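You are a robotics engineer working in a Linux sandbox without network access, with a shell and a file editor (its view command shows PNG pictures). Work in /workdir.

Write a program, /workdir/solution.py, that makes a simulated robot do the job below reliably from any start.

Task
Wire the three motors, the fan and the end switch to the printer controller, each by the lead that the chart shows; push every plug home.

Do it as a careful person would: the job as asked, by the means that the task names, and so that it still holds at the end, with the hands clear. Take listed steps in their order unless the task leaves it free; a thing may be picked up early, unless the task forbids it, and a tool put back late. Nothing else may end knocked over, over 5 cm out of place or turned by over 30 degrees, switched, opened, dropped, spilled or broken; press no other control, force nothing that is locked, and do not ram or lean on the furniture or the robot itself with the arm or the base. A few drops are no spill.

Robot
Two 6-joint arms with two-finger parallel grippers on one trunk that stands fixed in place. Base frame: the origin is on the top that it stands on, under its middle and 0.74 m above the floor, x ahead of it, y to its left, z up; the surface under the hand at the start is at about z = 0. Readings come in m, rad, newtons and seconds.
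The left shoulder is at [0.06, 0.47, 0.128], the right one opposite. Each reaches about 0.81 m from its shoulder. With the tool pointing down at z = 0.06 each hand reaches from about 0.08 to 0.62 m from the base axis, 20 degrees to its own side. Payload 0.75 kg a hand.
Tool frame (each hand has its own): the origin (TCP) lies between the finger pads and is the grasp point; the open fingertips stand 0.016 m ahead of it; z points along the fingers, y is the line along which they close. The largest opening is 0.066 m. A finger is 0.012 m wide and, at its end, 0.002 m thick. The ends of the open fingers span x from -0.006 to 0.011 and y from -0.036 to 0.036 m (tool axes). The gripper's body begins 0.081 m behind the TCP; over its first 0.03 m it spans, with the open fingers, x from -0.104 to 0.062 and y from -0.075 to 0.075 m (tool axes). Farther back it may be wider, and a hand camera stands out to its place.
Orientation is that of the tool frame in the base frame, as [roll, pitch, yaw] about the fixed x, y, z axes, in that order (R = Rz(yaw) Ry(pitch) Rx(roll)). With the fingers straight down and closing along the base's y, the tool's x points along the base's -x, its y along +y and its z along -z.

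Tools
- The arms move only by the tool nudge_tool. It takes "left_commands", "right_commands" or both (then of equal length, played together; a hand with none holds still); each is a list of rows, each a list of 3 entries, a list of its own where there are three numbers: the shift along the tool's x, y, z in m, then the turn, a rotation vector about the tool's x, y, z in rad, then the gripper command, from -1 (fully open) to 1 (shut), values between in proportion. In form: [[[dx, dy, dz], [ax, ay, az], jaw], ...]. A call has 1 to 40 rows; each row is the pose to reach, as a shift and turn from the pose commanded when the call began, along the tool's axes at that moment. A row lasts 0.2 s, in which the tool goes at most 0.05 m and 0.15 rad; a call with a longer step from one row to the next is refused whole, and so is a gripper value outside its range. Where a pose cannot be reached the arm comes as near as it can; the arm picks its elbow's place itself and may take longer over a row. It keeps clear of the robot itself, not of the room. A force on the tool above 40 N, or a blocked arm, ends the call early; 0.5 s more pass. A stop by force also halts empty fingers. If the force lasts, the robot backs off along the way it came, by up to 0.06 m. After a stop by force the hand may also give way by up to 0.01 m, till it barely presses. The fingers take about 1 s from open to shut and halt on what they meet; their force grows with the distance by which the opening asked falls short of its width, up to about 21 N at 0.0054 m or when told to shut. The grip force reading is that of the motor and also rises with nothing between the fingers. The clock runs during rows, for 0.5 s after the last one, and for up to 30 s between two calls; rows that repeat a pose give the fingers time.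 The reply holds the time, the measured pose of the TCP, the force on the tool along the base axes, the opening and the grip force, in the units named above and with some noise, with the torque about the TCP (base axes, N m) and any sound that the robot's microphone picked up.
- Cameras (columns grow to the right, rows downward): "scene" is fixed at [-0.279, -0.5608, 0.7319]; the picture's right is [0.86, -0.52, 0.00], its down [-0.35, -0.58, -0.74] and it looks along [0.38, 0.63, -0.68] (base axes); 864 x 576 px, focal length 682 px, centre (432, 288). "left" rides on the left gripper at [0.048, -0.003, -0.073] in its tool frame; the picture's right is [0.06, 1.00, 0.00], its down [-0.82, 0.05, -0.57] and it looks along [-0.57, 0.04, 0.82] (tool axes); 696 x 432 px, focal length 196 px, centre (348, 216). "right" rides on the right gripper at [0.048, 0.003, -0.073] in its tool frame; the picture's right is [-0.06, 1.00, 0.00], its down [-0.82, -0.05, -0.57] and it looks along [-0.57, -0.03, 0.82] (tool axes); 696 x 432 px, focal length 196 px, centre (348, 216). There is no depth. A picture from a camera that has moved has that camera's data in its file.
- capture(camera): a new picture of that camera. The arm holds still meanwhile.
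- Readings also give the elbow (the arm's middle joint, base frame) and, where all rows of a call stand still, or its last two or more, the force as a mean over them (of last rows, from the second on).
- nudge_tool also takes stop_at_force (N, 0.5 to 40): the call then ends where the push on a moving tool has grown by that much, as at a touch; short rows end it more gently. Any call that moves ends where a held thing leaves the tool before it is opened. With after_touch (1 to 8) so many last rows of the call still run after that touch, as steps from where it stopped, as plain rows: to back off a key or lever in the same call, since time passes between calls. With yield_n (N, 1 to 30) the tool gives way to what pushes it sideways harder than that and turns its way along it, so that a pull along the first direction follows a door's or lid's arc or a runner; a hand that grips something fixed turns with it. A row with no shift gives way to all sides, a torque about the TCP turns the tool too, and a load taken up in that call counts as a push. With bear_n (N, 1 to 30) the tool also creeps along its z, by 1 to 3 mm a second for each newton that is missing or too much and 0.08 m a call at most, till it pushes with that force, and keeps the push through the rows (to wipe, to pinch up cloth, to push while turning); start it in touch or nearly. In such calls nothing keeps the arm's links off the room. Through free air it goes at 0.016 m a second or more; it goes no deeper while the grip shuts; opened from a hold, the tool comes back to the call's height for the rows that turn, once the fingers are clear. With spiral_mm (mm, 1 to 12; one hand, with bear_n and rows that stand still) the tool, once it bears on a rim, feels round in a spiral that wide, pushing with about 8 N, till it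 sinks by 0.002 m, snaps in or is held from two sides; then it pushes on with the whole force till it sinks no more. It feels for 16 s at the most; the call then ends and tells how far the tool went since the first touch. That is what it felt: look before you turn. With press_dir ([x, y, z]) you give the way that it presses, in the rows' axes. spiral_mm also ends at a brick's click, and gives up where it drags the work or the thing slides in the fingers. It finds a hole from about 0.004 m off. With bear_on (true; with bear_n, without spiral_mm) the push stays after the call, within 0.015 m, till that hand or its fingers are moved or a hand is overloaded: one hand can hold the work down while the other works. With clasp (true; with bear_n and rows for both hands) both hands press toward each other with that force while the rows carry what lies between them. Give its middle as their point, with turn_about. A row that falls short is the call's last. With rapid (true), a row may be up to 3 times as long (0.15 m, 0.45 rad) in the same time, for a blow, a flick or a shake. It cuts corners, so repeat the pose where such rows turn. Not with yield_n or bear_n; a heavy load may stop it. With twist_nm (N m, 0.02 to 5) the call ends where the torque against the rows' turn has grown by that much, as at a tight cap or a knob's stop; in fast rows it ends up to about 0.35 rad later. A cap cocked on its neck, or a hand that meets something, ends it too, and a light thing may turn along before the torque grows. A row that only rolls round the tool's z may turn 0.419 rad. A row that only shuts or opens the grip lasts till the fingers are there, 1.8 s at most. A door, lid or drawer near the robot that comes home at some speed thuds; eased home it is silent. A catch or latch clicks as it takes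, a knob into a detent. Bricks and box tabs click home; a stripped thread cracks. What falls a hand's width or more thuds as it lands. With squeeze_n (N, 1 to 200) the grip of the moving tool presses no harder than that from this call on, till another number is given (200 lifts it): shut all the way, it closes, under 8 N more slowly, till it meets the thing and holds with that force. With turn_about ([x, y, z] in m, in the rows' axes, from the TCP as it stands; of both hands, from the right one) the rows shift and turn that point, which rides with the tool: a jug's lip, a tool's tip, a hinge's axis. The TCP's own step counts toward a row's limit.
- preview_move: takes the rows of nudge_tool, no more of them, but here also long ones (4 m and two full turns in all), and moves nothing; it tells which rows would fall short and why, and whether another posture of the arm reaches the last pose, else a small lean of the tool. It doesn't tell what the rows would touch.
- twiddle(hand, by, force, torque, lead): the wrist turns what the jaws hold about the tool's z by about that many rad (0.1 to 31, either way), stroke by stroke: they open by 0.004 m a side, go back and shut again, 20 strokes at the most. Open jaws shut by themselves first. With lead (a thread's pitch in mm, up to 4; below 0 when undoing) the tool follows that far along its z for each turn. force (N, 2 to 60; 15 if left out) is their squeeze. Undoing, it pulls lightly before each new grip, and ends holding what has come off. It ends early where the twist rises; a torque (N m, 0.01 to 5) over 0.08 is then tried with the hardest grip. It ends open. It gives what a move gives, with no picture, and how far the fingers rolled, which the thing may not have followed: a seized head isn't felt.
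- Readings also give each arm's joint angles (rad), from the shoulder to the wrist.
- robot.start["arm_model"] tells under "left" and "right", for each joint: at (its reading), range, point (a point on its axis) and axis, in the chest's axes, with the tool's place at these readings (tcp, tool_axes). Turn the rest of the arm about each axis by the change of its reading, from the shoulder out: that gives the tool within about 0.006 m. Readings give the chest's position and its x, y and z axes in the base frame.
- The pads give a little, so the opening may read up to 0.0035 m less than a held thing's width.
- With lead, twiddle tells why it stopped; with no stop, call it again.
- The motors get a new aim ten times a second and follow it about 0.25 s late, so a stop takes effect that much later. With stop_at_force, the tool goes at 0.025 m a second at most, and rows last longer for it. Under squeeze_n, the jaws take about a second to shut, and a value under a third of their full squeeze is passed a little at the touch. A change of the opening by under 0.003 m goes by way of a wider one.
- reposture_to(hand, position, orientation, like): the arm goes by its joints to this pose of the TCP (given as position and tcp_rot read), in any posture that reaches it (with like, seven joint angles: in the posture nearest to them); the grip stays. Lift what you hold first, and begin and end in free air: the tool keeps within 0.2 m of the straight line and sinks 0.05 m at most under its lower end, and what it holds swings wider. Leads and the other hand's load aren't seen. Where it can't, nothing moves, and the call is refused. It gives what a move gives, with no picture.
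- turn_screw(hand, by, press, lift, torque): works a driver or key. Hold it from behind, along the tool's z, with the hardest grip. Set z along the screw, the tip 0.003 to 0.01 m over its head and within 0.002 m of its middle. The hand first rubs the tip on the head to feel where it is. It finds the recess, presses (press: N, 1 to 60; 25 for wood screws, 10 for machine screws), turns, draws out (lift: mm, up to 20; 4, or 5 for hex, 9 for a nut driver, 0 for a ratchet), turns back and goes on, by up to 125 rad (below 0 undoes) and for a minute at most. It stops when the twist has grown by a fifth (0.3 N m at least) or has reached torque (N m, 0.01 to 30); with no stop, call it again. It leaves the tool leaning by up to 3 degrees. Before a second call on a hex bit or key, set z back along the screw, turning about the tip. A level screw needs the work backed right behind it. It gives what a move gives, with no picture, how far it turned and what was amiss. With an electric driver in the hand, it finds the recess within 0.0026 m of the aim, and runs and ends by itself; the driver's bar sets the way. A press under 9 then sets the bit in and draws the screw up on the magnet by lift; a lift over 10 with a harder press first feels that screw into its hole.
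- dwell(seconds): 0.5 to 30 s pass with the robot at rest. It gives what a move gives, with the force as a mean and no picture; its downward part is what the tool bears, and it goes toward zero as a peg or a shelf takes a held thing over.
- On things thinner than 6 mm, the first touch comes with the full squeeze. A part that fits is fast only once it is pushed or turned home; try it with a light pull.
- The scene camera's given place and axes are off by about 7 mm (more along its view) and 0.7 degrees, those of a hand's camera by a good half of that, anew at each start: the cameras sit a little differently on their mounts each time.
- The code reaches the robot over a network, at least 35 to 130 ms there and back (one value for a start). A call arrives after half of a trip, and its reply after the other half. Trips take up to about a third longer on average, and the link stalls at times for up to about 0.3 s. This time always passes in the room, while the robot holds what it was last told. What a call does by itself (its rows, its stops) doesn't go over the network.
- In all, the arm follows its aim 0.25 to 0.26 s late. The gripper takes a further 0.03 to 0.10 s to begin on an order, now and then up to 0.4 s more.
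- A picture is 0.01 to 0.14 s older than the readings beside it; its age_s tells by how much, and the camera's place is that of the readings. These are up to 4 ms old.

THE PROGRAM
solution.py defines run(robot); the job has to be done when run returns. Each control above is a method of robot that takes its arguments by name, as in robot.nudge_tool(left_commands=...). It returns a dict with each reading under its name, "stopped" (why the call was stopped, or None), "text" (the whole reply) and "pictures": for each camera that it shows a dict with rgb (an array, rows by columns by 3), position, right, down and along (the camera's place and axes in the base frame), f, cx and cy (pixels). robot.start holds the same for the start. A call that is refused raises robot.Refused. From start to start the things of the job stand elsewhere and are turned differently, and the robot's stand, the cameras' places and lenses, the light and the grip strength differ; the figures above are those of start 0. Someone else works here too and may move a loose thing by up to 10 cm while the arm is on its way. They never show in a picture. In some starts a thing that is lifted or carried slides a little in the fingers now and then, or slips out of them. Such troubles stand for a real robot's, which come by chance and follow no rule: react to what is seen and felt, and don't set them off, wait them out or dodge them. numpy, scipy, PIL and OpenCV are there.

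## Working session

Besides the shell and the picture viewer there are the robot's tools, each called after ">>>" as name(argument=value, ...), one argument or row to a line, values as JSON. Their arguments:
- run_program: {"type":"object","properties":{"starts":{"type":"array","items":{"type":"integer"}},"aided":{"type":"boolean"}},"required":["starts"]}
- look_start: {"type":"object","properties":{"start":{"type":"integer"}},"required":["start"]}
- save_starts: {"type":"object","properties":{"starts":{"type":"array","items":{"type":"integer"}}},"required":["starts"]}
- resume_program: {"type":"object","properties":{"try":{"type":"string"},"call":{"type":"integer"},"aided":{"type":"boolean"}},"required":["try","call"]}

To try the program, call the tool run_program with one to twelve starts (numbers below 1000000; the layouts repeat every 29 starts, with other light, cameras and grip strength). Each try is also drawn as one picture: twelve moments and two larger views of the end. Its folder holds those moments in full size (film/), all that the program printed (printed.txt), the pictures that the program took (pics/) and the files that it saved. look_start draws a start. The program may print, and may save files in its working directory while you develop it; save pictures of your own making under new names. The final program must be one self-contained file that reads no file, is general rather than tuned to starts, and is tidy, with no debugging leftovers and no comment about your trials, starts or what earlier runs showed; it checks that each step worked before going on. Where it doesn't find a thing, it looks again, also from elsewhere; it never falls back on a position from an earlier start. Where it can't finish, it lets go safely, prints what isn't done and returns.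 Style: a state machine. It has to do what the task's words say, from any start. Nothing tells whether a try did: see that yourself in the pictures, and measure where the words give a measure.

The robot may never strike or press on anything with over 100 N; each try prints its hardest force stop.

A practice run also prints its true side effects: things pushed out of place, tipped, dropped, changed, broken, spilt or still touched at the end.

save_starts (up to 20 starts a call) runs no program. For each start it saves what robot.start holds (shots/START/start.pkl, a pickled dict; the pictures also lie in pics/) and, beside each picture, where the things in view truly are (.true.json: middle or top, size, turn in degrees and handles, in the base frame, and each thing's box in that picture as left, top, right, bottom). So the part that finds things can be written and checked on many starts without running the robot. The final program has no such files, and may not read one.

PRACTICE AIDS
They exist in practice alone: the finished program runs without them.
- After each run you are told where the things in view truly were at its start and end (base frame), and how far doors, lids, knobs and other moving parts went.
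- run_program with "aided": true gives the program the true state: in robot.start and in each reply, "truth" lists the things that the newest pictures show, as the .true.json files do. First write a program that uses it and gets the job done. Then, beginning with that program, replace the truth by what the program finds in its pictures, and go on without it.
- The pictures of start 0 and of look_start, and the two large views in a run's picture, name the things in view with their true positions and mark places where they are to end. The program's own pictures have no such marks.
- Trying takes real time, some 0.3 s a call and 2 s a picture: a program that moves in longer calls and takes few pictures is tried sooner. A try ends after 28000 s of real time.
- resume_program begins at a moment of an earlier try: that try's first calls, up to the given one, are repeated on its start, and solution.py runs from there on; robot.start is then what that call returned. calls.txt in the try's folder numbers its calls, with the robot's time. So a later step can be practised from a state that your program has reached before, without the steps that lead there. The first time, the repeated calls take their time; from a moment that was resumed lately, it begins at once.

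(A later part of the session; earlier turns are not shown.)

```bash
cd /workdir && cat src/e_task.py
```

```text
# ---------------------------------------------------------------- the job

CRUISE = 0.10
HOVER = 0.045 * UP
TETHER = 0.33
ATTEMPTS, ROUNDS = 10, 3

# Headings in degrees and distances from the lead's other end at which to try a plug that won't lie well.
LAYS = [(10, 0.28), (75, 0.22), (-60, 0.18), (105, 0.3), (-30, 0.14), (45, 0.17), (-85, 0.26)]

# What the opening reads with the fingers shut on something.
ON_CABLE, ON_EDGE, ON_SIDES, ON_CORNERS = (0.00025, 0.0085), (0.009, 0.013), (0.013, 0.0168), (0.0168, 0.0195)

# Hand poses as (x, y to the hand's own side, z, yaw to its own side, tilt), angles in degrees.
PARK = (0.22, 0.36, 0.2, 0, -8)
SURVEY_POSES = [(0.22, 0.13, 0.12, -12, 45), (0.25, 0.0, 0.09, 40, 45), (0.24, -0.01, 0.15, 20, 30),
                (0.16, 0.1, 0.08, -40, 0), (0.22, 0.22, 0.08, 10, 20)]
CHART_POSES = [(0.25, 0.02, 0.2, 0, 55), (0.27, 0.12, 0.22, -10, 60), (0.26, -0.04, 0.24, -10, 40)]
SCAN_POSES = [(0.22, 0.15, 0.2, 0, -8), (0.24, 0.36, 0.2, 0, -8), (0.25, 0.02, 0.16, 0, -5),
              (0.44, 0.52, 0.22, 0, -12), (0.2, 0.2, 0.2, 0, -35), (0.25, 0.25, 0.12, 0, 5)]


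class Fence(collections.namedtuple("Fence", "y side")):
    """A line that a plug must be taken across before another lead's loop closes it in."""

    def is_behind(self, pose):
        return self.side * (pose.p[1] - self.y) > 0


def hand_pose(hand, x, y, z, yaw, tilt):
    return Pose([x, SIDE[hand] * y, z], attitude(SIDE[hand] * yaw * DEG, tilt * DEG))


def grasp_pose(plug, tilt=20, backward=False, shift=0.0, high=False):
    """The tool's pose for holding a plug that lies flat at this place."""
    facing = yawed(plug.yaw + backward * np.pi)
    point = np.array([*plug.p[:2], 0.0175 + 0.0025 * abs(tilt) / 20 + 0.0035 * high])
    point += facing[:, 0] * (0.002 - 0.005 * tilt / 20) + yawed(plug.yaw)[:, 0] * shift
    return Pose(point, facing @ attitude(0.0, tilt * DEG))


def upward(pose):
    """The way up along the faces of the fingers."""
    up = UP - pose.R[2, 1] * pose.R[:, 1]
    return up / np.linalg.norm(up)


def is_near(pose, other, distance, angle):
    return np.abs(pose.to(other) / np.repeat([distance, angle], 3)).max() < 1


class Job:
    """The state machine. Each state is a method that returns the next state."""

    def __init__(self, robot):
        self.robot = robot
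        self.arms = {hand: Arm(robot, hand) for hand in HANDS}
        self.survey = Survey(self.arms)
        self.table = Table(self.survey)
        self.wiring, self.order, self.fences = {}, [], {}
        self.attempts, self.presses, self.doubts = (collections.Counter() for _ in range(3))
        self.refused, self.unsure = [], []
        self.arm = self.arms["left"]
        self.colour = self.plug = self.target = self.held = self.place = self.failed = None
        self.tether, self.stuck, self.lays = TETHER, 0, 0
        self.swells, self.trials = dict.fromkeys(HANDS, SWELL), itertools.cycle(LAYS)
        self.awry = self.checked = False

    def run(self):
        state, setbacks = self.find_sockets, 0
        while state and setbacks < 30:
            print("==", state.__name__, [self.colour], self.target, self.arm and self.arm.hand)  # dbg
            try:
                state = state()
            except (Setback, self.robot.Refused) as setback:
                print("Setback:", setback)
                self.failed, state, setbacks = state, self.recover, setbacks + 1
        self.finish()

    # ------------------------------------------------------------ moving

    def go(self, goal, height=CRUISE, arm=None, **options):
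        """Takes a hand, the working one unless another is named, over everything to a pose."""
        arm = arm or self.arm
        way = arm.way(goal, height)
        if not arm.can_pass(*way):
            if arm is self.arm and self.held is not None:
                raise Setback(f"the {arm.hand} hand has no way to {np.round(goal.p, 3)}")
            print("unwind")  # dbg
            arm.rise(0.15)
            arm.unwind(hand_pose(arm.hand, *PARK))
            way = arm.way(goal, height)
        self.move(*way, arm=arm, **options)

    def move(self, *goals, arm=None, **options):
        arm = arm or self.arm
        if not arm.move(*goals, **options):
            raise Setback(f"the {arm.hand} hand was stopped: {arm.reply['stopped'] or 'out of reach'}")

    def park(self, arm):
        self.go(hand_pose(arm.hand, *PARK), 0.15, arm, pace=0.045)

    def use(self, hand):
        """Makes this the working hand, once the other one is out of its way."""
        other = self.arms[OTHER[hand]]
        if not is_near(other.pose, hand_pose(other.hand, *PARK), 0.05, 0.3):
            self.park(other)
        self.arm = self.arms[hand]

    def look_from(self, hand, pose):
        self.use(hand)
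        self.go(hand_pose(hand, *pose), pace=0.045, opening=OPEN)
        return self.arm.look()

    def let_go(self):
        self.arm.heading[:] = 0.0
        self.held = None
        self.table.forget()
        self.arm.move(self.arm.pose, free=False)
        self.arm.grip(0.026)

    # ------------------------------------------------------------ what is known

    def holds(self, *ways):
        return any(low < self.arm.width <= high for low, high in ways)

    def sockets(self, colour):
        return [index for index in self.wiring if self.wiring[index] == colour]

    def open_sockets(self, colour):
        return [index for index in self.sockets(colour) if index not in self.table.seated]

    def anchors(self):
        """Where the lead in hand is plugged in already."""
        return [self.table.home(index).p for index, colour in self.table.seated.items() if colour == self.colour]

    def nose_at(self, socket, depth, y=0.0, z=0.0):
        """The tool's pose that puts the held plug's nose this deep into a socket."""
        return socket.nudged([depth - BODY[0] - NOSE, y, z]) @ self.held.inverse()

    def nose_in(self, socket):
        """Where the held plug's nose is in a socket's frame."""
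        return (socket.inverse() @ self.arm.pose @ self.held)([BODY[0] + NOSE, 0.0, 0.0])

    def hands_at(self, index):
        """The hands that reach a socket, the nearer one first."""
        pose = Pose(self.survey.mouths[index] + [-0.02, 0.0, 0.03], attitude(0.0, 20 * DEG))
        hands = HANDS[::1 if pose.p[1] > 0 else -1]
        return [hand for hand in hands if hand == hands[0] or self.arms[hand].reaches(pose, 0.04)]

    def was_refused(self, point):
        return any(np.linalg.norm((point - other)[:2]) < 0.01 for other in self.refused)

    # ------------------------------------------------------------ states: getting to know the place

    def find_sockets(self):
        seen = set()
        for hand in HANDS:
            for pose in SURVEY_POSES:
                view = self.look_from(hand, pose)
                seen |= set(self.survey.sight(hand, view, 2 if self.survey.sightings else 6))
        if len(seen) < 8:
            self.survey = self.table.survey = Survey(self.arms)
            raise Setback("the row of sockets wasn't found")
        return self.read_chart

    def read_chart(self):
        for pose, hand in itertools.product(CHART_POSES, HANDS[::-1]):
            colours = read_chart(self.look_from(hand, pose), self.survey.row.p[0] + 0.2)
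            if colours:
                self.wiring = {index: colours[CHART_ROWS.index(port)] for index, (_, port, _) in enumerate(SOCKETS)}
                return self.plan
        raise Setback("the chart couldn't be read")

    def plan(self):
        """Orders the leads so that few are plugged in across one that still waits, least of all if it has far to go."""
        for hand in HANDS[::-1]:
            self.table.note(self.look_from(hand, SCAN_POSES[0]))
        lies, spans = {}, {}
        for colour in HUES:
            ys = self.table.points[self.table.cable(colour)][:, 1]
            lies[colour] = np.median(ys) if len(ys) else 0.0
            spans[colour] = np.sort(self.survey.mouths[self.sockets(colour), 1])

        def harm(first, later):
            low, high = np.clip(spans[first] + [-0.03, 0.03] - lies[later], -0.06, 0.06)
            return (high - low) * np.abs(spans[later] - lies[later]).max() ** 2

        self.order = min(itertools.permutations(HUES),
                         key=lambda order: sum(itertools.starmap(harm, itertools.combinations(order, 2))))
        for first, later in itertools.combinations(self.order, 2):
            side = np.sign(spans[later].mean() - lies[later])
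            edge, goal = np.max(side * spans[first]) + 0.04, np.max(side * spans[later])
            if harm(first, later) > 0 and side * lies[later] < -0.03 and edge < 0.03 and goal > 0.1:
                self.fences[later] = Fence(side * edge, side)
        print(self.wiring, list(self.order), lies, self.fences)  # dbg
        return self.choose

    # ------------------------------------------------------------ states: taking a plug

    def choose(self):
        """Finds the next lead's loose plugs and decides which goes where."""
        for arm in self.arms.values():
            if "pop" in arm.heard:
                self.unsure = sorted(self.table.seated)
            arm.heard.clear()
        waiting = [colour for colour in self.order
                   if self.open_sockets(colour) and self.attempts[colour] < ATTEMPTS * ROUNDS]
        if not (waiting or self.unsure or self.checked):
            self.unsure, self.checked = sorted(self.wiring)[::int(SIDE[self.arm.hand])], True
        if self.unsure:
            return self.inspect
        if not waiting:
            return None
        waiting.sort(key=lambda colour: self.attempts[colour] // ATTEMPTS)
        self.colour, self.checked = [*self.fences, *waiting][0], False
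        self.attempts[self.colour] += 1
        sockets = self.open_sockets(self.colour)
        plugs = sorted(self.locate(len(sockets)), key=lambda plug: -plug.pose.p[1])
        print("plugs", self.colour, plugs, [''.join(s.part[:2] + 'X' * int(s.crowded) + '^' * int(s.high) + ' ' for s in self.table.spots(p)) for p in plugs])  # dbg
        if sum(plug.score > 0.55 for plug in plugs) < len(sockets):
            self.unsure = [index for index in sockets if self.doubts[index] > 0]
            self.doubts.subtract(self.unsure)
            if self.unsure:
                return self.inspect
        if plugs and self.survey.mouths[sockets, 1].mean() < np.mean([plug.pose.p[1] for plug in plugs]):
            plugs, sockets = plugs[::-1], sockets[::-1]
        fence = self.fences.get(self.colour)
        if fence and (self.attempts[self.colour] > 3 or plugs and fence.is_behind(plugs[0].pose)):
            del self.fences[self.colour]
            self.stuck = self.lays = 0
            return self.choose
        pairs = list(zip(plugs, sockets))[::-1 if self.lays // 4 % 2 else 1]
        self.stuck += 1
        for self.plug, self.target in pairs if self.stuck > 2 else pairs[:1]:
            if self.grasps(self.plug):
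                return self.pick
        self.plug, self.target = pairs[0] if pairs else (None, sockets[0])
        return self.tug

    def locate(self, count):
        """Looks over the table till it has a good view of so many loose plugs of the lead."""
        cable = self.table.points[self.table.cable(self.colour)]
        middle = np.median(cable, 0) if len(cable) else np.zeros(3)
        if self.place:
            middle, self.place = self.place.p, None
        spots = list(itertools.product(HANDS, SCAN_POSES))
        while spots and sum(plug.score > 0.55 for plug in self.table.loose(self.colour)) < count:
            spot = min(spots, key=lambda spot: np.linalg.norm((hand_pose(spot[0], *spot[1]).p - middle)[:2])
                       + 0.1 * (SCAN_POSES.index(spot[1]) > 2) + 0.05 * (spot[0] != self.arm.hand))
            spots.remove(spot)
            self.table.note(self.look_from(*spot))
            if len(spots) < 8 and len(self.table.loose(self.colour)) >= count:
                break
        return self.table.loose(self.colour)[:count]

    def grasps(self, plug, hands=HANDS):
        """The ways to take a plug, as (hand, pose, spot), the best first."""
        ways, takers = [], self.hands_at(self.target)
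        part, pickers = ("nose", [OTHER[hand] for hand in takers]) if plug.on_edge else ("body", takers)
        spots = [spot for spot in self.table.spots(plug)
                 if (self.stuck > 3 or not spot.crowded) and not self.was_refused(plug.pose([spot.shift, 0.0, 0.0]))]
        for spot, hand, backward, tilt in itertools.product(spots, hands, (False, True), (20, 10, 0, -15)):
            arm, pose = self.arms[hand], grasp_pose(plug.pose, tilt, backward, spot.shift, spot.high)
            if self.table.clears(pose) and arm.reaches(pose) and arm.reaches(pose.moved(0.07 * UP), 0.01):
                direct = hand in pickers and spot.part == part and not backward
                cost = ((not direct) * (3 + 3 * list(PARTS).index(spot.part)) + 2 * backward + 20 * spot.crowded
                        + abs(tilt - (-15 if spot.part == "nose" and direct else
                                      20 if spot.part == "body" and not spot.high else 8)) / 20
                        + 3.5 * (abs(arm.facing(pose)) > 200 * DEG) - SIDE[hand] * plug.pose.p[1])
                ways.append((cost, hand, pose, spot))
        return [way[1:] for way in sorted(ways, key=lambda way: way[0])]

    def hover(self, ways):
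        """Takes a hand to above the first of these grasps that it can get to. Returns that grasp's pose or None."""
        for hand, pose, *_ in itertools.islice(ways, 40):
            arm = self.arms[hand]
            way = arm.way(pose.moved(HOVER), 0.0 if is_near(arm.pose, pose.moved(HOVER), 0.04, 0.5) else CRUISE)
            if arm.can_pass(*way, pose.moved(-0.004 * UP)):
                self.use(hand)
                self.move(*way, pace=0.04, opening=0.025)
                return pose
        return None

    def can_close_at(self, pose):
        return self.arm.can_pass(pose.moved(0.016 * upward(pose)), pose.moved(-0.004 * upward(pose)))

    def line_up(self):
        """Brings a hand over the chosen plug, looking at it anew from there. Returns the pose and spot or None."""
        for looks_left in (3, 2, 1, 0):
            aimed = self.hover(self.grasps(self.plug))
            if aimed is None:
                break
            self.table.plugs = [other for other in self.table.plugs if other is not self.plug]
            near = [other for other in self.table.note(self.arm.look())
                    if other.colour == self.colour and np.linalg.norm(other.pose.p - self.plug.pose.p) < 0.04]
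            if not near:
                print("nothing near")  # dbg
                self.table.forget()
                break
            before, self.plug = self.plug, min(near, key=lambda other: np.linalg.norm(other.pose.p - self.plug.pose.p))
            print("near", self.plug, ''.join(s.part[:2] + 'X' * int(s.crowded) + '^' * int(s.high) + ' ' for s in self.table.spots(self.plug)))  # dbg
< truncated lines 305-388 >
...k + 0.005 * UP), pose.moved(back + 0.05 * UP), pace=0.012)
        self.stuck = 0

    def fits_socket(self):
        """Whether the plug lies in the fingers so that it can be pushed home."""
        tool = self.held.inverse()
        tip, lean = tool([0.0, 0.0, 0.016]), np.arctan2(tool.R[0, 2], -tool.R[2, 2])
        print("tip", tip * 1e3, lean / DEG)  # dbg
        return -0.011 < tip[0] < 0.0055 and -0.009 < tip[2] < 0.002 and -6 * DEG < lean < 40 * DEG

    def hand_over(self):
        """Holds out a plug that was taken on its edge, so that the other hand can take it by its sides."""
        giver, taker = self.arm, self.arms[OTHER[self.arm.hand]]
        side, idle = SIDE[giver.hand], taker
        meeting = Pose([0.17, np.clip(giver.pose.p[1], -0.08, 0.08), 0.1], turn([0.0, -12 * DEG, 0.0]))
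        self.go(meeting.nudged([0.0, 0.0, 0.0, -side * 48 * DEG, 0.0, 0.0]) @ self.held.inverse(), 0.09)
        if not self.holds(ON_CABLE, ON_EDGE):
            raise Setback("the plug has slipped")
        plug = (giver.pose @ self.held).nudged([0.0, 0.0, 0.0, side * 90 * DEG, 0.0, 0.0])
        grip = lying(0.0, 0.0, 0.0).inverse() @ grasp_pose(lying(0.0, 0.0, 0.0), shift=-0.003)
        try:
            self.go(plug.nudged([0.0, 0.0, 0.06]) @ grip, 0.0, taker, opening=0.027)
            for height in (0.045, 0.024):
                self.move(plug.nudged([0.0, 0.0, height]) @ grip, arm=taker)
                fit = find_pinched(taker.look(), self.colour, plug, 2, self.swells[taker.hand])
                print("offered", fit and (plug.to(fit.pose) * np.repeat([1e3, 1 / DEG], 3), fit.share))  # dbg
                if fit is None or fit.share < 0.4:
                    raise Setback("the plug isn't seen in the other hand")
                plug = fit.pose
            for height in (0.016, 0.004, 0.0):
                self.move(plug.nudged([0.0, 0.0, height]) @ grip, arm=taker, pace=0.015, stop_at_force=30)
            taker.grip(0.0, 2)
            print("width", taker.width, taker.force, giver.force)  # dbg
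            if not ON_SIDES[0] < taker.width <= ON_SIDES[1]:
                raise Setback("the other hand didn't get the plug by its sides")
            self.arm, self.held, idle = taker, taker.pose.inverse() @ plug, giver
        finally:
            idle.grip(0.026)
            self.move(idle.pose.nudged([0.0, 0.0, -0.05]), arm=idle, pace=0.015)
            self.park(idle)
        fit = self.see_held([0.002, 0.002, 0.002, 0.02, 0.1, 0.05], self.swells[taker.hand])[1]
        return self.carry if fit and self.holds(ON_SIDES) and self.fits_socket() else self.lay

    def tug(self):
        """Takes the lead by its cable, to draw a plug that can't be taken out into the open."""
        anchors, cable = self.anchors(), self.table.points[self.table.cable(self.colour)]
        if not len(cable):
            raise Setback(f"the {self.colour} lead isn't seen")
        if self.plug:
            end, goal = self.plug.pose.p, self.plug.pose([-0.035, 0.0, 0.0])
        else:
            end = goal = cable[np.argmax(np.linalg.norm(cable - (anchors[0] if anchors else np.zeros(3)), axis=1))]

        def ways(hands, middle):
            for point, yaw in self.table.cable_holds(self.colour, middle):
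                if not self.was_refused(point) and all(np.linalg.norm(point - anchor) > 0.1 for anchor in anchors):
                    poses = [grasp_pose(lying(*point[:2], facing), tilt).moved(-0.0008 * UP)
                             for facing in sorted((wrap(yaw), wrap(yaw + np.pi)), key=abs) for tilt in (0, -15, 20)]
                    yield from [(hand, pose) for hand in hands for pose in poses
                                if self.table.clears(pose) and self.arms[hand].reaches(pose)][:3]

        aimed = self.hover(ways(sorted(HANDS, key=lambda hand: hand not in self.hands_at(self.target)), goal))
        if aimed is None:
            self.refused = []
            raise Setback(f"the {self.colour} lead can't be taken anywhere")
        self.table.note(self.arm.look())
        pose = next((pose for _, pose in itertools.islice(ways([self.arm.hand], aimed.p), 9)
                     if is_near(aimed, pose, 0.02, 0.6) and self.can_close_at(pose)), None)
        self.refused.append(aimed.p)
        if pose is None:
            return self.choose
        self.close_on(pose, 0.02)
        if not self.holds(ON_CABLE):
            raise Setback("the fingers didn't close on the cable")
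        yaw = self.arm.facing(pose)
        yaw += np.pi * ((end - pose.p) @ yawed(yaw)[:, 0] < 0)
        reach = np.clip(np.linalg.norm((end - pose.p)[:2]), 0.03, 0.08)
        self.held = self.arm.pose.inverse() @ lying(*(pose.p + reach * yawed(yaw)[:, 0])[:2], yaw)
        self.awry, self.tether = False, max([0.22] + [np.linalg.norm(pose.p - anchor) for anchor in anchors])
        self.draw_out(0.035, yaw)
        return self.lay

    # ------------------------------------------------------------ states: putting a plug down

    def places(self):
        """Where the held plug might lie: within the other hand's reach if that must take it on or help to
        turn it, and differently each time if its cable keeps it from lying well."""
        hand, anchors, heading = self.arm.hand, self.anchors(), 0.0
        y = SIDE[hand] * np.clip(SIDE[hand] * self.arm.pose.p[1], 0.0, 0.25)
        fence = self.fences.get(self.colour)
        if fence:
            places = self.table.free_places(self.colour, [0.16, fence.y + 0.03 * fence.side], fence.side * 25 * DEG)
            return filter(fence.is_behind, places)
        if hand not in self.hands_at(self.target) or self.awry and self.holds(ON_EDGE) and self.lays % 3 < 2:
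            y = -SIDE[hand] * (0.04 + 0.025 * min(self.lays, 2))
        elif self.awry or self.lays > 1:
            goal, (heading, distance) = self.survey.mouths[self.target, 1], next(self.trials)
            side = np.sign(goal - self.survey.mouths[self.sockets(self.colour), 1].mean())
            y = anchors[0][1] + side * distance if anchors else goal + side * (distance - 0.25)
            heading *= side * DEG
        return self.table.free_places(self.colour, [0.18, y], heading)

    def lay(self):
        """Lays the plug down in a free place, from where a hand can take it on to its socket."""
        arm, takers, anchors, tried = self.arm, self.hands_at(self.target), self.anchors(), 0
        for place in self.places():
            pose = place.moved((0.0015 + 0.003 * self.awry) * UP) @ self.held.inverse()
            pose.p[2] = max(pose.p[2], 0.018)
            if (all(np.linalg.norm(place.p - anchor) < self.tether for anchor in anchors) and self.table.clears(pose)
                    and arm.reaches(pose, 0.015)
                    and any(self.arms[hand].reaches(grasp_pose(place), 0.055) for hand in takers)):
                if arm.can_pass(*arm.way(pose.moved(HOVER), CRUISE), pose):
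                    break
                tried += 1
                if tried > 20:
                    raise Setback("there is no way to a free place")
        else:
            raise Setback("there is no free place for the plug")
        print("lay at", place.p, place.yaw / DEG, "AWRY" * self.awry)  # dbg
        self.go(pose.moved(HOVER))
        self.move(pose.moved(0.008 * UP), pace=0.015)
        arm.move(pose, free=False, stop_at_force=8)
        print("down", arm.pose.to(pose)[:3] * 1e3, arm.force, arm.width)  # dbg
        self.let_go()
        self.arm.rise(0.09)
        self.place, self.lays = place, self.lays + 1
        return self.choose

    # ------------------------------------------------------------ states: plugging in

    def carry(self):
        socket = self.survey.socket(self.target)
        self.go(self.nose_at(socket, -0.04).moved(0.025 * UP), 0.09, pace=0.025)
        print("carried", self.arm.force, self.arm.width)  # dbg
        if not self.holds(ON_SIDES):
            raise Setback("the plug has slipped")
        self.survey.sight(self.arm.hand, self.arm.look())
        return self.insert

    def insert(self):
        """Sights the plug and the socket together, sets the nose into the mouth and pushes it home."""
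        arm, width = self.arm, MOUTH_WIDTH[SOCKETS[self.target][1]]
        for offset in (0.0, 0.0014, -0.0014, 0.0028, -0.0028):
            socket = self.survey.socket(self.target)
            self.move(self.nose_at(socket, -0.026), pace=0.015)
            self.move(self.nose_at(socket, -0.018))
            view, fit = self.see_held([0.0006, 0.0005, 0.0006, 0.01, 0.03, 0.02], self.swells[arm.hand])
            if fit is None or not self.holds(ON_SIDES):
                raise Setback("the plug has slipped")
            if not self.fits_socket():
                break
            fit = fit_socket(view, socket, width, 0.0005)
            print("socket", socket.to(fit.pose)[:3] * 1e3, fit.share)  # dbg
            socket = (fit.pose if fit.share > 0.5 else socket).moved(offset * UP)
            self.doubts[self.target] = 2
            self.enter(socket)
            if self.push_home(socket, range(4, 26, 3)) or self.nose_in(socket)[0] > NOSE - 0.001:
                return self.release
            self.move(self.nose_at(socket, -0.006, *self.nose_in(socket)[1:]), pace=0.005, free=False)
        self.move(self.nose_at(socket, -0.04))
        return self.lay

    def enter(self, socket):
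        for _ in range(3):
            for depth in (-0.009, -0.005, -0.002):
                self.move(self.nose_at(socket, depth))
            print(" aim", self.nose_in(socket) * 1e3)  # dbg
            if np.abs(self.nose_in(socket)[1:]).max() < 0.0008:
                break
        self.move(self.nose_at(socket, 0.002), free=False)
        print(" touch", self.nose_in(socket) * 1e3, self.arm.force)  # dbg

    def push_home(self, socket, forces):
        """Pushes ever harder till the catch is heard, and then on to the bottom. Returns whether it was heard."""
        def push(force):
            depth, y, z = self.nose_in(socket)
            self.arm.move(self.nose_at(socket, max(depth, 0.001) + 0.001, 0.7 * y, 0.7 * z), free=False,
                          lead=[self.arm.give(force * socket.R[:, 0], socket.p)])
            print(" push", force, self.nose_in(socket) * 1e3, self.arm.force)  # dbg

        self.arm.heard.discard("snap")
        for force in forces:
            push(force)
            if "snap" in self.arm.heard:
                self.table.seated[self.target] = self.colour
                push(max(force, 16))
                return True
        return False

    def release(self):
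        """Lets go of the plug in its socket and looks at how it sits."""
        self.let_go()
        pose = self.arm.pose
        self.unsure.insert(0, self.target)
        self.lays = 0
        self.move(pose.moved([-0.004, 0.0, 0.02]), pose.moved([-0.01, 0.0, 0.05]))
        seat = find_seated(self.arm.look(), self.colour, self.table.home(self.target))
        if seat and self.table.home(self.target).inverse()(seat.p)[0] > -0.002:
            self.table.seated[self.unsure.pop(0)] = self.colour
        return self.choose

    # ------------------------------------------------------------ states: checking

    def inspect(self):
        """Looks at a socket to see whether its plug is home, short of it, or not there."""
        self.target = index = self.unsure.pop(0)
        self.colour, home, hands = self.wiring[index], self.table.home(index), self.hands_at(index)
        hand = self.arm.hand if self.arm.hand in hands else hands[0]
        self.use(hand)
        for yaw in (0, 25):
            pose = grasp_pose(home).moved([-0.01, 0.0, 0.075, 0.0, 0.0, SIDE[hand] * yaw * DEG])
            self.go(pose, pose.p[2], pace=0.045, opening=0.04)
            seat = find_seated(self.arm.look(), self.colour, home)
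            if seat:
                break
        else:
            self.table.seated.pop(index, None)
            self.table.forget()
            return self.choose
        known, self.table.seated[index] = index in self.table.seated, self.colour
        off = home.inverse() @ seat
        if (off.p[0] < -0.0009 or abs(off.yaw) > 5 * DEG or not known) and self.presses[index] < 2:
            self.place = seat
            return self.press
        return self.choose

    def press(self):
        """Takes a plug that sits in its socket and pushes it home again."""
        seat, self.place = self.place, None
        self.presses[self.target] += 1
        pose = grasp_pose(seat).moved((SOCKET_Z - BODY[2]) * UP)
        self.move(pose.moved(0.03 * UP), opening=0.025)
        self.close_on(pose, 0.025)
        if not self.holds(ON_SIDES):
            raise Setback("the fingers didn't close on the plug alone")
        self.held = self.arm.pose.inverse() @ seat
        self.push_home(self.survey.socket(self.target), range(7, 20, 3))
        return self.release

    # ------------------------------------------------------------ states: ending

    def recover(self):
        """Puts down what is held and lifts the hand clear."""
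        arm = self.arm
        if self.held is not None and arm.width > ON_CABLE[0]:
            depth, *aside = self.nose_in(self.survey.socket(self.target))
            if depth > 0.002 and np.hypot(*aside) < 0.005:
                return self.release
            if self.failed not in (self.lay, self.recover):
                arm.move(arm.pose.moved([-0.02 * (self.failed == self.insert), 0.0, 0.0]))
                self.awry = not self.holds(ON_SIDES, ON_CABLE)
                return self.lay
            if self.failed == self.lay:
                self.lower()
        self.let_go()
        self.arm.rise(CRUISE)
        if not self.survey.sightings:
            return self.find_sockets
        return self.choose if self.order else self.plan if self.wiring else self.read_chart

    def lower(self):
        """Lowers what is held to the table, right there or in front of the devices."""
        pose = self.arm.pose
        if self.table.among_devices(pose.p + [0.05, 0.0, 0.0]):
            pose.p[0] = self.survey.row.p[0] - 0.05
        self.arm.move(pose, Pose([*pose.p[:2], 0.025], pose.R), pace=0.015, free=False, stop_at_force=12)

    def finish(self):
        """Takes the hands clear and tells what is left undone."""
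        try:
            if self.held is not None:
                self.lower()
                self.let_go()
            for arm in self.arms.values():
                self.park(arm)
        except (Setback, self.robot.Refused) as setback:
            print("The hand couldn't be parked:", setback)
            self.arm.grip(0.026)
            self.arm.rise(0.15)
        missing = [SOCKETS[index][0] for index in range(len(SOCKETS)) if index not in self.table.seated]
        print("Not plugged in: " + ", ".join(missing) if missing else "All five leads are plugged in.")


def run(robot):
    Job(robot).run()
```

```bash
cd /workdir && sed -n 300,392p src/e_task.py
```

```text
                print("nothing near")  # dbg
                self.table.forget()
                break
            before, self.plug = self.plug, min(near, key=lambda other: np.linalg.norm(other.pose.p - self.plug.pose.p))
            print("near", self.plug, ''.join(s.part[:2] + 'X' * int(s.crowded) + '^' * int(s.high) + ' ' for s in self.table.spots(self.plug)))  # dbg
            if looks_left > 1 and self.plug.on_edge != before.on_edge:
                continue
            for _, pose, spot in self.grasps(self.plug, [self.arm.hand]):
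                if is_near(aimed, pose, 0.03, 0.7) and self.can_close_at(pose):
                    if not looks_left or is_near(aimed, pose, 0.012, 0.25):
                        return pose, spot
                    break
        self.refused += [self.plug.pose([spot.shift, 0.0, 0.0]) for spot in self.table.spots(self.plug)]
        return None

    def close_on(self, pose, opening):
        for height in (0.016, 0.004, 0.0):
            self.move(pose.moved(height * upward(pose)), pace=0.015, opening=opening, free=height > 0, stop_at_force=30)
        print("at", self.arm.pose.to(pose)[:3] * 1e3, self.arm.force)  # dbg
        self.arm.grip(0.0, 2)
        print("width", self.arm.width, self.arm.force)  # dbg

    def roll_with_plug(self, pose, spot):
        """Rolls a grasp to suit a plug that rests on a corner. Returns the grasp and the pose that the plug takes."""
        plug = self.plug
        flat, rolls = lying(*plug.pose.p[:2], plug.pose.yaw), []
        if spot.part == "body" and 13 * DEG < abs(plug.roll) < 58 * DEG:
            rolls = np.sign(plug.roll) * np.minimum(abs(plug.roll) - np.array([0, 10]) * DEG, 40 * DEG)
        backward = pose.R[:, 0] @ flat.R[:, 0] > 0
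        for roll, tilt in itertools.product(rolls, (15, 0)):
            rolled = lying(*flat.p[:2], flat.yaw, roll)
            lift = max(0.006 * abs(roll), 0.0035 * spot.high)
            grasp = rolled.nudged([0.0, 0.0, lift]) @ flat.inverse() @ grasp_pose(flat, tilt, backward, spot.shift)
            if self.table.clears(grasp) and self.can_close_at(grasp):
                print("rolled", roll / DEG, tilt)  # dbg
                return grasp, rolled
        flat.p[2] = max(flat.p[2], plug.pose.p[2])
        return pose, flat

    def pick(self):
        """Takes the chosen plug and lifts it."""
        grasp = self.line_up()
        if grasp is None:
            return self.choose
        arm, spot, takers = self.arm, grasp[1], self.hands_at(self.target)
        pose, expected = self.roll_with_plug(*grasp)
        print("spot", spot.part, "CROWDED" * int(spot.crowded), "facing %.0f" % (arm.facing(pose) / DEG), arm.hand)  # dbg
        self.refused.append(expected([spot.shift, 0.0, 0.0]))
        self.close_on(pose, spot.opening - 0.004 * abs(pose.R[2, 1]))
        if not (self.holds(ON_EDGE, ON_SIDES) or self.holds(ON_CORNERS) and not spot.high
                or self.holds(ON_CABLE) and spot.part != "body"):
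            raise Setback("the fingers didn't close on the plug alone")
        self.refused.pop()
        self.held, self.tether = arm.pose.inverse() @ expected, TETHER
        forward, on_body = self.held.R[0, 0] < 0, spot.part == "body"
        ready = forward and on_body and self.holds(ON_SIDES) and self.see_taken()
        self.awry = on_body and not (ready if forward else self.holds(ON_SIDES))
        self.draw_out({"body": 0.012, "boot": 0.035, "nose": 0.0}[spot.part], expected.yaw)
        if self.colour in self.fences:
            return self.lay
        if ready and arm.hand in takers and self.fits_socket():
            return self.carry
        if forward and spot.part == "nose" and self.plug.on_edge and OTHER[arm.hand] in takers:
            return self.hand_over
        return self.lay

    def see_held(self, spread, swell):
        """Measures how the plug lies in the fingers. Returns the picture and the fit, which is None if it isn't there."""
        view = self.arm.look()
        fit = find_held(view, self.colour, view.tool @ self.held, spread, swell)
        if fit:
            self.held = view.tool.inverse() @ fit.pose
            print("held", self.held.p * 1e3, angle_of(fit.pose.R) / DEG, fit.share, fit.swell)  # dbg
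        return view, fit

    def see_taken(self):
        """Measures a plug that still rests on the table; its known height there also gauges the camera's blur."""
        fit = self.see_held([0.003, 0.002, 0.0007, 0.02, 0.06, 0.1], SWELL)[1]
        if fit:
            self.swells[self.arm.hand] = (fit.swell, 0.03)
        return fit is not None

    def draw_out(self, distance, yaw):
        """Lifts what is held, drawing it back first from under whatever lies on its nose."""
        pose, back = self.arm.pose, -distance * yawed(yaw)[:, 0]
        if not (self.table.clears(pose.moved(back))
                and self.arm.can_pass(pose.moved(back + 0.004 * UP), pose.moved(back + 0.05 * UP))):
            back = np.zeros(3)
        self.move(pose.moved(0.004 * UP), pose.moved(back + 0.005 * UP), pose.moved(back + 0.05 * UP), pace=0.012)
        self.stuck = 0

    def fits_socket(self):
        """Whether the plug lies in the fingers so that it can be pushed home."""
```

```bash
cd /workdir && cat src/a_base.py src/c_arm.py
```

```text
import collections
import itertools
import re

import cv2
import numpy as np
from scipy.spatial.transform import Rotation

HANDS = ("left", "right")
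SIDE = {"left": 1.0, "right": -1.0}
OTHER = {"left": "right", "right": "left"}
HUES = {"red": 3.0, "yellow": 50.0, "green": 120.0, "blue": 219.0, "purple": 270.0}
DEG = np.pi / 180
UP = np.array([0.0, 0.0, 1.0])
OPEN = 0.066
HAND_HULL = np.array([[x, y * side, z] for side in (-1, 0, 1) for x, y, z in (
    (-0.007, 0.016, 0.016), (0.007, 0.016, 0.016), (-0.02, 0.04, -0.04), (0.025, 0.04, -0.04),
    (-0.104, 0.075, -0.081), (0.062, 0.075, -0.081), (0.07, 0.025, -0.06))])

# A plug's frame lies in the middle of its coloured body: x toward the nose, z across the flat sides.
BODY = np.array([0.012, 0.008, 0.006])
FILLET = 0.0013
NOSE = 0.008
BOOT = 0.009

# A socket's frame lies in the middle of its mouth: x inward, z up.
SOCKET_Z = 0.030
COLLAR = np.array([0.0032, 0.011, 0.0079])
MOUTH_HEIGHT = 0.0061
MOUTH_WIDTH = {"X": 0.0135, "Y": 0.0135, "Z": 0.0135, "STOP": 0.011, "FAN": 0.0085}

# The row of sockets from left to right: name, the port that it belongs to, and its place along the row.
SOCKETS = [("X motor", "X", 0.27), ("Y motor", "Y", 0.175), ("X port", "X", 0.08), ("Z port", "Z", 0.04),
           ("Y port", "Y", 0.0), ("STOP port", "STOP", -0.04), ("FAN port", "FAN", -0.08),
           ("Z motor", "Z", -0.175), ("fan", "FAN", -0.265), ("end switch", "STOP", -0.35)]
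ROW = np.array([place for _, _, place in SOCKETS])
CHART_ROWS = ("X", "Y", "Z", "FAN", "STOP")


# ---------------------------------------------------------------- geometry

def turn(vector):
    """Rotation matrix of a rotation vector."""
    return cv2.Rodrigues(np.asarray(vector, float))[0]


def angle_of(matrix):
    """Rotation vector of a rotation matrix."""
    return Rotation.from_matrix(matrix).as_rotvec()


def yawed(angle):
    return turn([0.0, 0.0, angle])


def attitude(yaw, tilt):
    """Tool axes with the fingers pointing down, leaning forward by tilt, and facing yaw."""
    return yawed(yaw) @ turn([0.0, -tilt, 0.0]) @ np.diag([-1.0, 1.0, -1.0])


def wrap(angle):
    return (angle + np.pi) % (2 * np.pi) - np.pi


class Pose:
    """A position p and axes R (columns)."""

    def __init__(self, p, R):
        self.p, self.R = np.array(p, float), np.array(R, float)

    def __matmul__(self, other):
        return Pose(self.p + self.R @ other.p, self.R @ other.R)

    def __call__(self, points):
        return np.asarray(points) @ self.R.T + self.p

    def inverse(self):
        return Pose(-self.R.T @ self.p, self.R.T)

    def moved(self, step):
        """Shifted by step[:3] and turned by step[3:6], both in the outer axes."""
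        return Pose(self.p + step[:3], turn(step[3:6]) @ self.R if len(step) > 3 else self.R)

    def nudged(self, step):
        """Shifted by step[:3] and turned by step[3:6], both in its own axes."""
        return self @ Pose(step[:3], turn(step[3:6]) if len(step) > 3 else np.eye(3))

    def to(self, other):
        """The step in the outer axes that leads to the other pose."""
        return np.r_[other.p - self.p, angle_of(other.R @ self.R.T)]

    @property
    def yaw(self):
        return np.arctan2(self.R[1, 0], self.R[0, 0])


def jacobian(function, x, step=1e-5):
    value = function(x)
    return value, np.stack([(function(x + d) - value) / step for d in np.eye(len(x)) * step], -1)


def box_corners(half):
    return np.array(list(itertools.product((-1, 1), repeat=3))) * half


def box_outline(middle, half, eye, fillet=0.0):
    """The edges that bound a rounded box's silhouette, each as (start, end, point inside, sign)."""
    edges, half = [], half - fillet
    for k in range(3):
        i, j = (k + 1) % 3, (k + 2) % 3
        for a, b in itertools.product((-1, 1), repeat=2):
            if (a * (eye[i] - middle[i]) > half[i] + fillet) != (b * (eye[j] - middle[j]) > half[j] + fillet):
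                corner, outward = np.zeros(3), np.zeros(3)
                corner[i], corner[j] = a * half[i], b * half[j]
                sight = middle + corner - eye
                outward[i], outward[j] = sight[j], -sight[i]
                outward *= np.sign(a * outward[i] + b * outward[j]) / np.linalg.norm(outward)
                corner += middle + fillet * outward
                along = np.eye(3)[k] * half[k]
                edges.append((corner - along, corner + along, middle, 1.0))
    return edges


# ---------------------------------------------------------------- arms

LANE = (0.19, 0.24)


class Setback(Exception):
    """A step didn't work."""


class Arm:
    """One arm, moved in true coordinates: it makes up for the joints' zero errors and friction."""

    JOINTS = [0, 1, 3, 4, 5, 6]
    STIFFNESS = np.array([62.0, 300.0, 280.0, 100.0, 250.0, 10.0])

    def __init__(self, robot, hand):
        self.robot, self.hand = robot, hand
        start, model = robot.start, robot.start["arm_model"][hand]
        chest = Pose(start["chest position"], Rotation.from_matrix(np.array(start["chest axes"]).T).as_matrix())
        self.zero = np.array(model["at"])[self.JOINTS]
        self.limits = np.array(model["range"])[self.JOINTS]
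        self.pivots = chest(np.array(model["point"])[self.JOINTS])
        axes = np.array(model["axis"])[self.JOINTS] @ chest.R.T
        self.axes = axes / np.linalg.norm(axes, axis=1, keepdims=True)
        self.tool = chest @ Pose(model["tcp"], Rotation.from_matrix(np.array(model["tool_axes"]).T).as_matrix())
        self.mount = self.tool.inverse() @ camera_pose(start["pictures"][hand])
        self.errors, self.posture = np.zeros(12), list(start[hand + "_joint angles"])
        self.opening, self.heard = OPEN, set()
        self.read(start)
        self.aim = self.joints.copy()
        self.heading = np.zeros(6)
        # For each joint: by how much its aim is off, and by how much it trails that aim.
        self.lag = np.stack([np.zeros(6), [0.003, 0.012, 0.006, 0.003, 0.004, 0.005]], 1)
        self.lag_doubt = np.tile(np.diag([0.004, 0.003]) ** 2, (6, 1, 1))

    def read(self, reply):
        self.reply = reply
        self.heard.update(re.findall(r"\w+", " ".join(re.findall(r"heard:(.*)", reply.get("text", "")))))
        self.width = reply[self.hand + "_width"]
        self.force = np.array(reply[self.hand + "_ft_force"])
        read = Pose(reply[self.hand + "_position"],
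                    Rotation.from_euler("xyz", reply[self.hand + "_tcp_rot"]).as_matrix())
        self.joints = self.solve(read, np.array(reply[self.hand + "_joint angles"])[self.JOINTS])[0]

    def forward(self, joints):
        """The tool's pose and its Jacobian."""
        R, shift, pivots, axes = np.eye(3), np.zeros(3), [], []
        for pivot, axis, angle in zip(self.pivots, self.axes, joints - self.zero):
            pivots.append(R @ pivot + shift)
            axes.append(R @ axis)
            R = R @ turn(axis * angle)
            shift = pivots[-1] - R @ pivot
        pose = Pose(shift, R) @ self.tool
        return pose, np.vstack([np.cross(axes, pose.p - np.array(pivots)).T, np.array(axes).T])

    def solve(self, goal, joints):
        """The joint angles near these that give the pose, and whether they do."""
        for _ in range(25):
            pose, slope = self.forward(joints)
            miss = pose.to(goal)
            if np.abs(miss).max() < 2e-6:
                return joints, True
            step = np.linalg.solve(slope.T @ slope + 1e-6 * np.eye(6), slope.T @ miss)
            joints = joints + step * min(1.0, 0.35 / np.abs(step).max())
        return joints, False

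    def joints_for(self, pose, near, margin=0.02):
        """The joint readings at which the tool truly has this pose, or None."""
        joints, solved = self.solve(pose, near + self.errors[:6])
        joints = joints - self.errors[:6]
        inside = np.all((joints > self.limits[:, 0] + margin) & (joints < self.limits[:, 1] - margin))
        return joints if solved and inside else None

    @property
    def pose(self):
        return self.forward(self.joints + self.errors[:6])[0]

    def camera(self, joints, errors):
        """The camera's true pose, and how it changes with each of the errors."""
        tool, slope = self.forward(joints + errors[:6])
        camera = tool.nudged(errors[6:]) @ self.mount
        slope = np.hstack([slope, np.kron(np.eye(2), tool.R)])
        slope[:3] += np.cross(slope[3:].T, camera.p - tool.p).T
        return camera, slope

    def look(self):
        picture = self.robot.capture(camera=self.hand)["pictures"][self.hand]
        joints = self.solve(camera_pose(picture) @ self.mount.inverse(), self.joints)[0]
        view = View(picture, self.camera(joints, self.errors)[0])
        view.joints, view.tool = joints, self.forward(joints + self.errors[:6])[0]
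        return view

    def rows(self, poses):
        """The tool's rows that lead from the first of these poses through the others."""
        rows, last = [], np.zeros(3)
        for pose in poses[1:]:
            step = poses[0].inverse() @ pose
            short = angle_of(step.R)
            long = short * (1 - 2 * np.pi / max(np.linalg.norm(short), 0.1))
            last = min(short, long, key=lambda vector: np.linalg.norm(vector - last))
            rows.append([step.p.tolist(), last.tolist(), 1.0 - 2.0 * self.opening / OPEN])
        return rows

    def send(self, aims, **options):
        """Plays these joint aims, one to a row. Returns whether all were played."""
        poses = [self.forward(self.aim)[0]]
        for aim in aims:
            step = poses[-1].to(self.forward(aim)[0])
            parts = int(max(np.linalg.norm(step[:3]) / 0.048, np.linalg.norm(step[3:]) / 0.14)) + 1
            poses += [poses[-1].moved(step * (k + 1) / parts) for k in range(parts)]
        for first in range(0, len(poses) - 1, 22):
            rows = self.rows(poses[first:first + 23])
            self.read(self.robot.nudge_tool(**{self.hand + "_commands": rows}, **options))
            if self.reply["stopped"] or "out of reach" in self.reply["text"]:
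                self.aim, self.heading = self.joints.copy(), np.zeros(6)
                self.lag[:, 0], self.lag_doubt[:, 0, 0] = 0.0, 0.004 ** 2
                return False
        self.aim = aims[-1]
        return True

    def route(self, goals, pace):
        """The joint angles along straight lines through these poses, a row apart."""
        pose, path = self.pose, [self.joints]
        for goal in goals:
            step = pose.to(goal)
            parts = int(max(np.linalg.norm(step[:3]) / pace, np.linalg.norm(step[3:]) / 0.11)) + 1
            for k in range(parts):
                joints = self.joints_for(pose.moved(step * (k + 1) / parts), path[-1], 0.0)
                if joints is None or np.abs(joints - path[-1]).max() > 0.7:
                    raise Setback(f"the {self.hand} hand can't get to {np.round(goal.p, 3)}")
                path.append(joints)
            pose = goal
        return path

    def bearing(self, point):
        """The direction from the shoulder to a point."""
        return np.arctan2(*(point - self.pivots[0])[1::-1])

    def facing(self, pose):
        """The tool's yaw, counted the way that the wrist can turn."""
        bearing = self.bearing(pose.p)
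        return bearing + wrap(np.arctan2(-pose.R[0, 1], pose.R[1, 1]) - bearing)

    def reaches(self, pose, spare=0.025):
        """Whether the hand can take this pose with some room left in the joints."""
        bearing = self.bearing(pose.p)
        side = SIDE[self.hand]
        near = np.array([-side * bearing, 0.3, 1.2, 0.0, 1.6, side * (self.facing(pose) - bearing)])
        joints = self.joints_for(pose, near, 0.1)
        return joints is not None and self.joints_for(pose.moved(spare * yawed(bearing)[:, 0]), joints) is not None

    def way(self, goal, height):
        """The poses that lead to a goal at this height or above, whichever way the wrist can turn."""
        start, end = (Pose([*pose.p[:2], max(pose.p[2], height)], pose.R) for pose in (self.pose, goal))
        first, last = self.facing(start), self.facing(end)
        lean = yawed(-first) @ start.R
        change = angle_of(yawed(-last) @ end.R @ lean.T)
        length, poses = np.linalg.norm(end.p - start.p), []
        for part in np.linspace(0, 1, int(max(abs(last - first) / 0.6, length / 0.05)) + 2):
            point = start.p + part * (end.p - start.p)
            if length > 0.15:
                point[0] += (np.clip(point[0], *LANE) - point[0]) * min(1.0, min(part, 1 - part) * length / 0.08)
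            poses.append(Pose(point, yawed(first + part * (last - first)) @ turn(part * change) @ lean))
        return poses + [goal]

    def can_pass(self, *goals):
        """Whether the arm gets through these poses without meeting the robot itself."""
        try:
            path = self.route(goals, 0.04)
        except Setback:
            return False
        rows = self.rows([self.forward(joints)[0] for joints in [self.aim] + path[:0:-1][::len(path) // 30 + 1][::-1]])
        return "short" not in self.robot.preview_move(**{self.hand + "_commands": rows})["text"]

    def give(self, push, point):
        """How far the joints' aims must lead for the tool to push with this force at a point."""
        pose, slope = self.forward(self.joints + self.errors[:6])
        return slope.T @ np.r_[push, np.cross(point - pose.p, push)] / self.STIFFNESS

    def move(self, *goals, pace=0.03, opening=None, hold=1, free=True, lead=None, **options):
        """Moves through these poses, leading each joint by its friction. Returns whether it got through."""
        if opening is not None:
            self.opening = opening
        path, aims, before = self.route(goals, pace), [], self.joints
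        for last, joints in zip(path, path[1:]):
            self.heading = (self.heading + (joints - last) / 0.0008).clip(-1, 1)
            aims.append(joints + self.lag[:, 0] + self.heading * self.lag[:, 1])
        if lead is not None:
            aims += [aims[-1] + step for step in lead]
        if not self.send(aims + aims[-1:] * hold, **options):
            return False
        if free:
            self.learn_lag(np.abs(self.joints - before))
        return True

    def learn_lag(self, travel):
        for k in range(6):
            doubt = self.lag_doubt[k]
            doubt += np.diag([0.0008 + 0.006 * min(travel.max(), 0.6), 0.0003]) ** 2
            if abs(self.heading[k]) == 1:
                row = np.array([1.0, self.heading[k]])
                gain = doubt @ row / (row @ doubt @ row + 0.0013 ** 2)
                self.lag[k] += gain * np.clip(self.aim[k] - self.joints[k] - row @ self.lag[k], -0.012, 0.012)
                doubt -= np.outer(gain, row @ doubt)
        self.lag[:, 1] = self.lag[:, 1].clip(0.0005, 0.025)

    def rise(self, height):
        """Lifts the hand to this height, drawing it toward the shoulder if it must."""
        pose = self.pose
        for inward in (0.0, 0.03, 0.06):
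            goal = pose.moved(max(height - pose.p[2], 0.0) * UP - inward * yawed(self.bearing(pose.p))[:, 0])
            if self.can_pass(goal):
                return self.move(goal)
        return False

    def unwind(self, pose):
        """Goes to a pose by the joints, in the posture that the arm had at the start."""
        angles = Rotation.from_matrix(pose.R).as_euler("xyz")
        self.read(self.robot.reposture_to(hand=self.hand, position=pose.p.tolist(), orientation=angles.tolist(),
                                          like=self.posture))
        self.aim = self.joints.copy() if self.reply["stopped"] else self.solve(pose, self.joints)[0]
        self.heading[:] = 0.0

    def grip(self, opening, rows=3):
        self.opening = opening
        return self.send([self.aim] * rows)


# ---------------------------------------------------------------- calibration

class Survey:
    """Finds the row of sockets and both arms' errors together, from all sightings of sockets."""

    ARM_SPREAD = [0.02, 0.01, 0.01, 0.045, 0.03, 0.045] + [0.006] * 3 + [0.006] * 3

    def __init__(self, arms):
        self.arms, self.sightings = arms, []
        self.spread = np.array(self.ARM_SPREAD * 2 + [0.03, 0.2, 0.06])
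        self.guess, self.state = np.zeros(27), np.zeros(27)
        self.covariance = np.diag(self.spread ** 2)

    @property
    def row(self):
        return Pose([*self.state[24:26], SOCKET_Z], yawed(self.state[26]))

    def socket(self, index):
        return self.row.nudged([0.0, ROW[index], 0.0])

    @property
    def mouths(self):
        return self.row(ROW[:, None] * [0.0, 1.0, 0.0])

    def camera(self, hand, joints):
        """The camera's pose, and how it moves against the row with each unknown."""
        first = 12 * HANDS.index(hand)
        camera, own = self.arms[hand].camera(joints, self.state[first:first + 12])
        slope = np.zeros((6, 27))
        slope[:, first:first + 12] = own
        slope[:2, 24:26] = -np.eye(2)
        slope[:, 26] = -np.r_[np.cross(UP, camera.p - self.row.p), UP]
        return camera, slope

    def doubt(self, hand, joints):
        slope = self.camera(hand, joints)[1]
        return slope @ self.covariance @ slope.T

    def sight(self, hand, view, at_least=1):
        """Takes in the empty sockets that a picture shows. Returns {socket: its width}."""
        mouths = find_mouths(view)
        if len(mouths) < at_least:
            return {}
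        if not self.sightings:
            places = view.at_height(mouths[:, :2], SOCKET_Z)
            near = np.linalg.norm(places - view.pose.p, axis=1) < 0.45
            if near.sum() < at_least:
                return {}
            self.guess[24:26] = self.state[24:26] = np.median(places[near, :2], 0)
        prior = self.doubt(hand, view.joints) + np.diag([0.0006] * 3 + [0.004] * 3) ** 2
        pairs, view.pose = match_mouths(view, mouths, self.mouths, prior)
        found = {}
        for index, mouth in pairs.items():
            start = self.socket(index)
            start.p = view.pose.p + view.rays(mouths[mouth, :2]) * view.f / view.scale(start.p)
            fit, width = max(((fit_socket(view, start, width), width) for width in set(MOUTH_WIDTH.values())),
                             key=lambda trial: trial[0].share)
            if fit.share > 0.6:
                found[index] = (view.project(fit.pose.p), width)
        if len(found) >= at_least:
            self.add(hand, view, {index: pixel for index, (pixel, _) in found.items()})
        else:
            found = {}
        view.pose = self.camera(hand, view.joints)[0]
        return {index: width for index, (_, width) in found.items()}

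    def add(self, hand, view, pixels):
        self.sightings.append((hand, view.joints, list(pixels), np.array(list(pixels.values()))))
        for tolerance in (8.0, 2.0, 0.6, 0.6) if len(self.sightings) < 14 else (0.6, 0.6):
            normal = np.diag(self.spread ** -2)
            gradient = normal @ (self.state - self.guess)
            for hand, joints, indices, seen in self.sightings:
                camera, slope = self.camera(hand, joints)
                points = self.mouths[indices]
                miss, change = jacobian(lambda x: (view.project(points, camera.moved(x)) - seen).ravel(), np.zeros(6))
                change = change @ slope
                weight = 1 / (1 + (miss / tolerance) ** 2) / 0.25 ** 2
                normal += change.T * weight @ change
                gradient += change.T * weight @ miss
            self.covariance = np.linalg.inv(normal)
            self.state -= self.covariance @ gradient
        for k, hand in enumerate(HANDS):
            self.arms[hand].errors = self.state[12 * k:12 * k + 12].copy()
```

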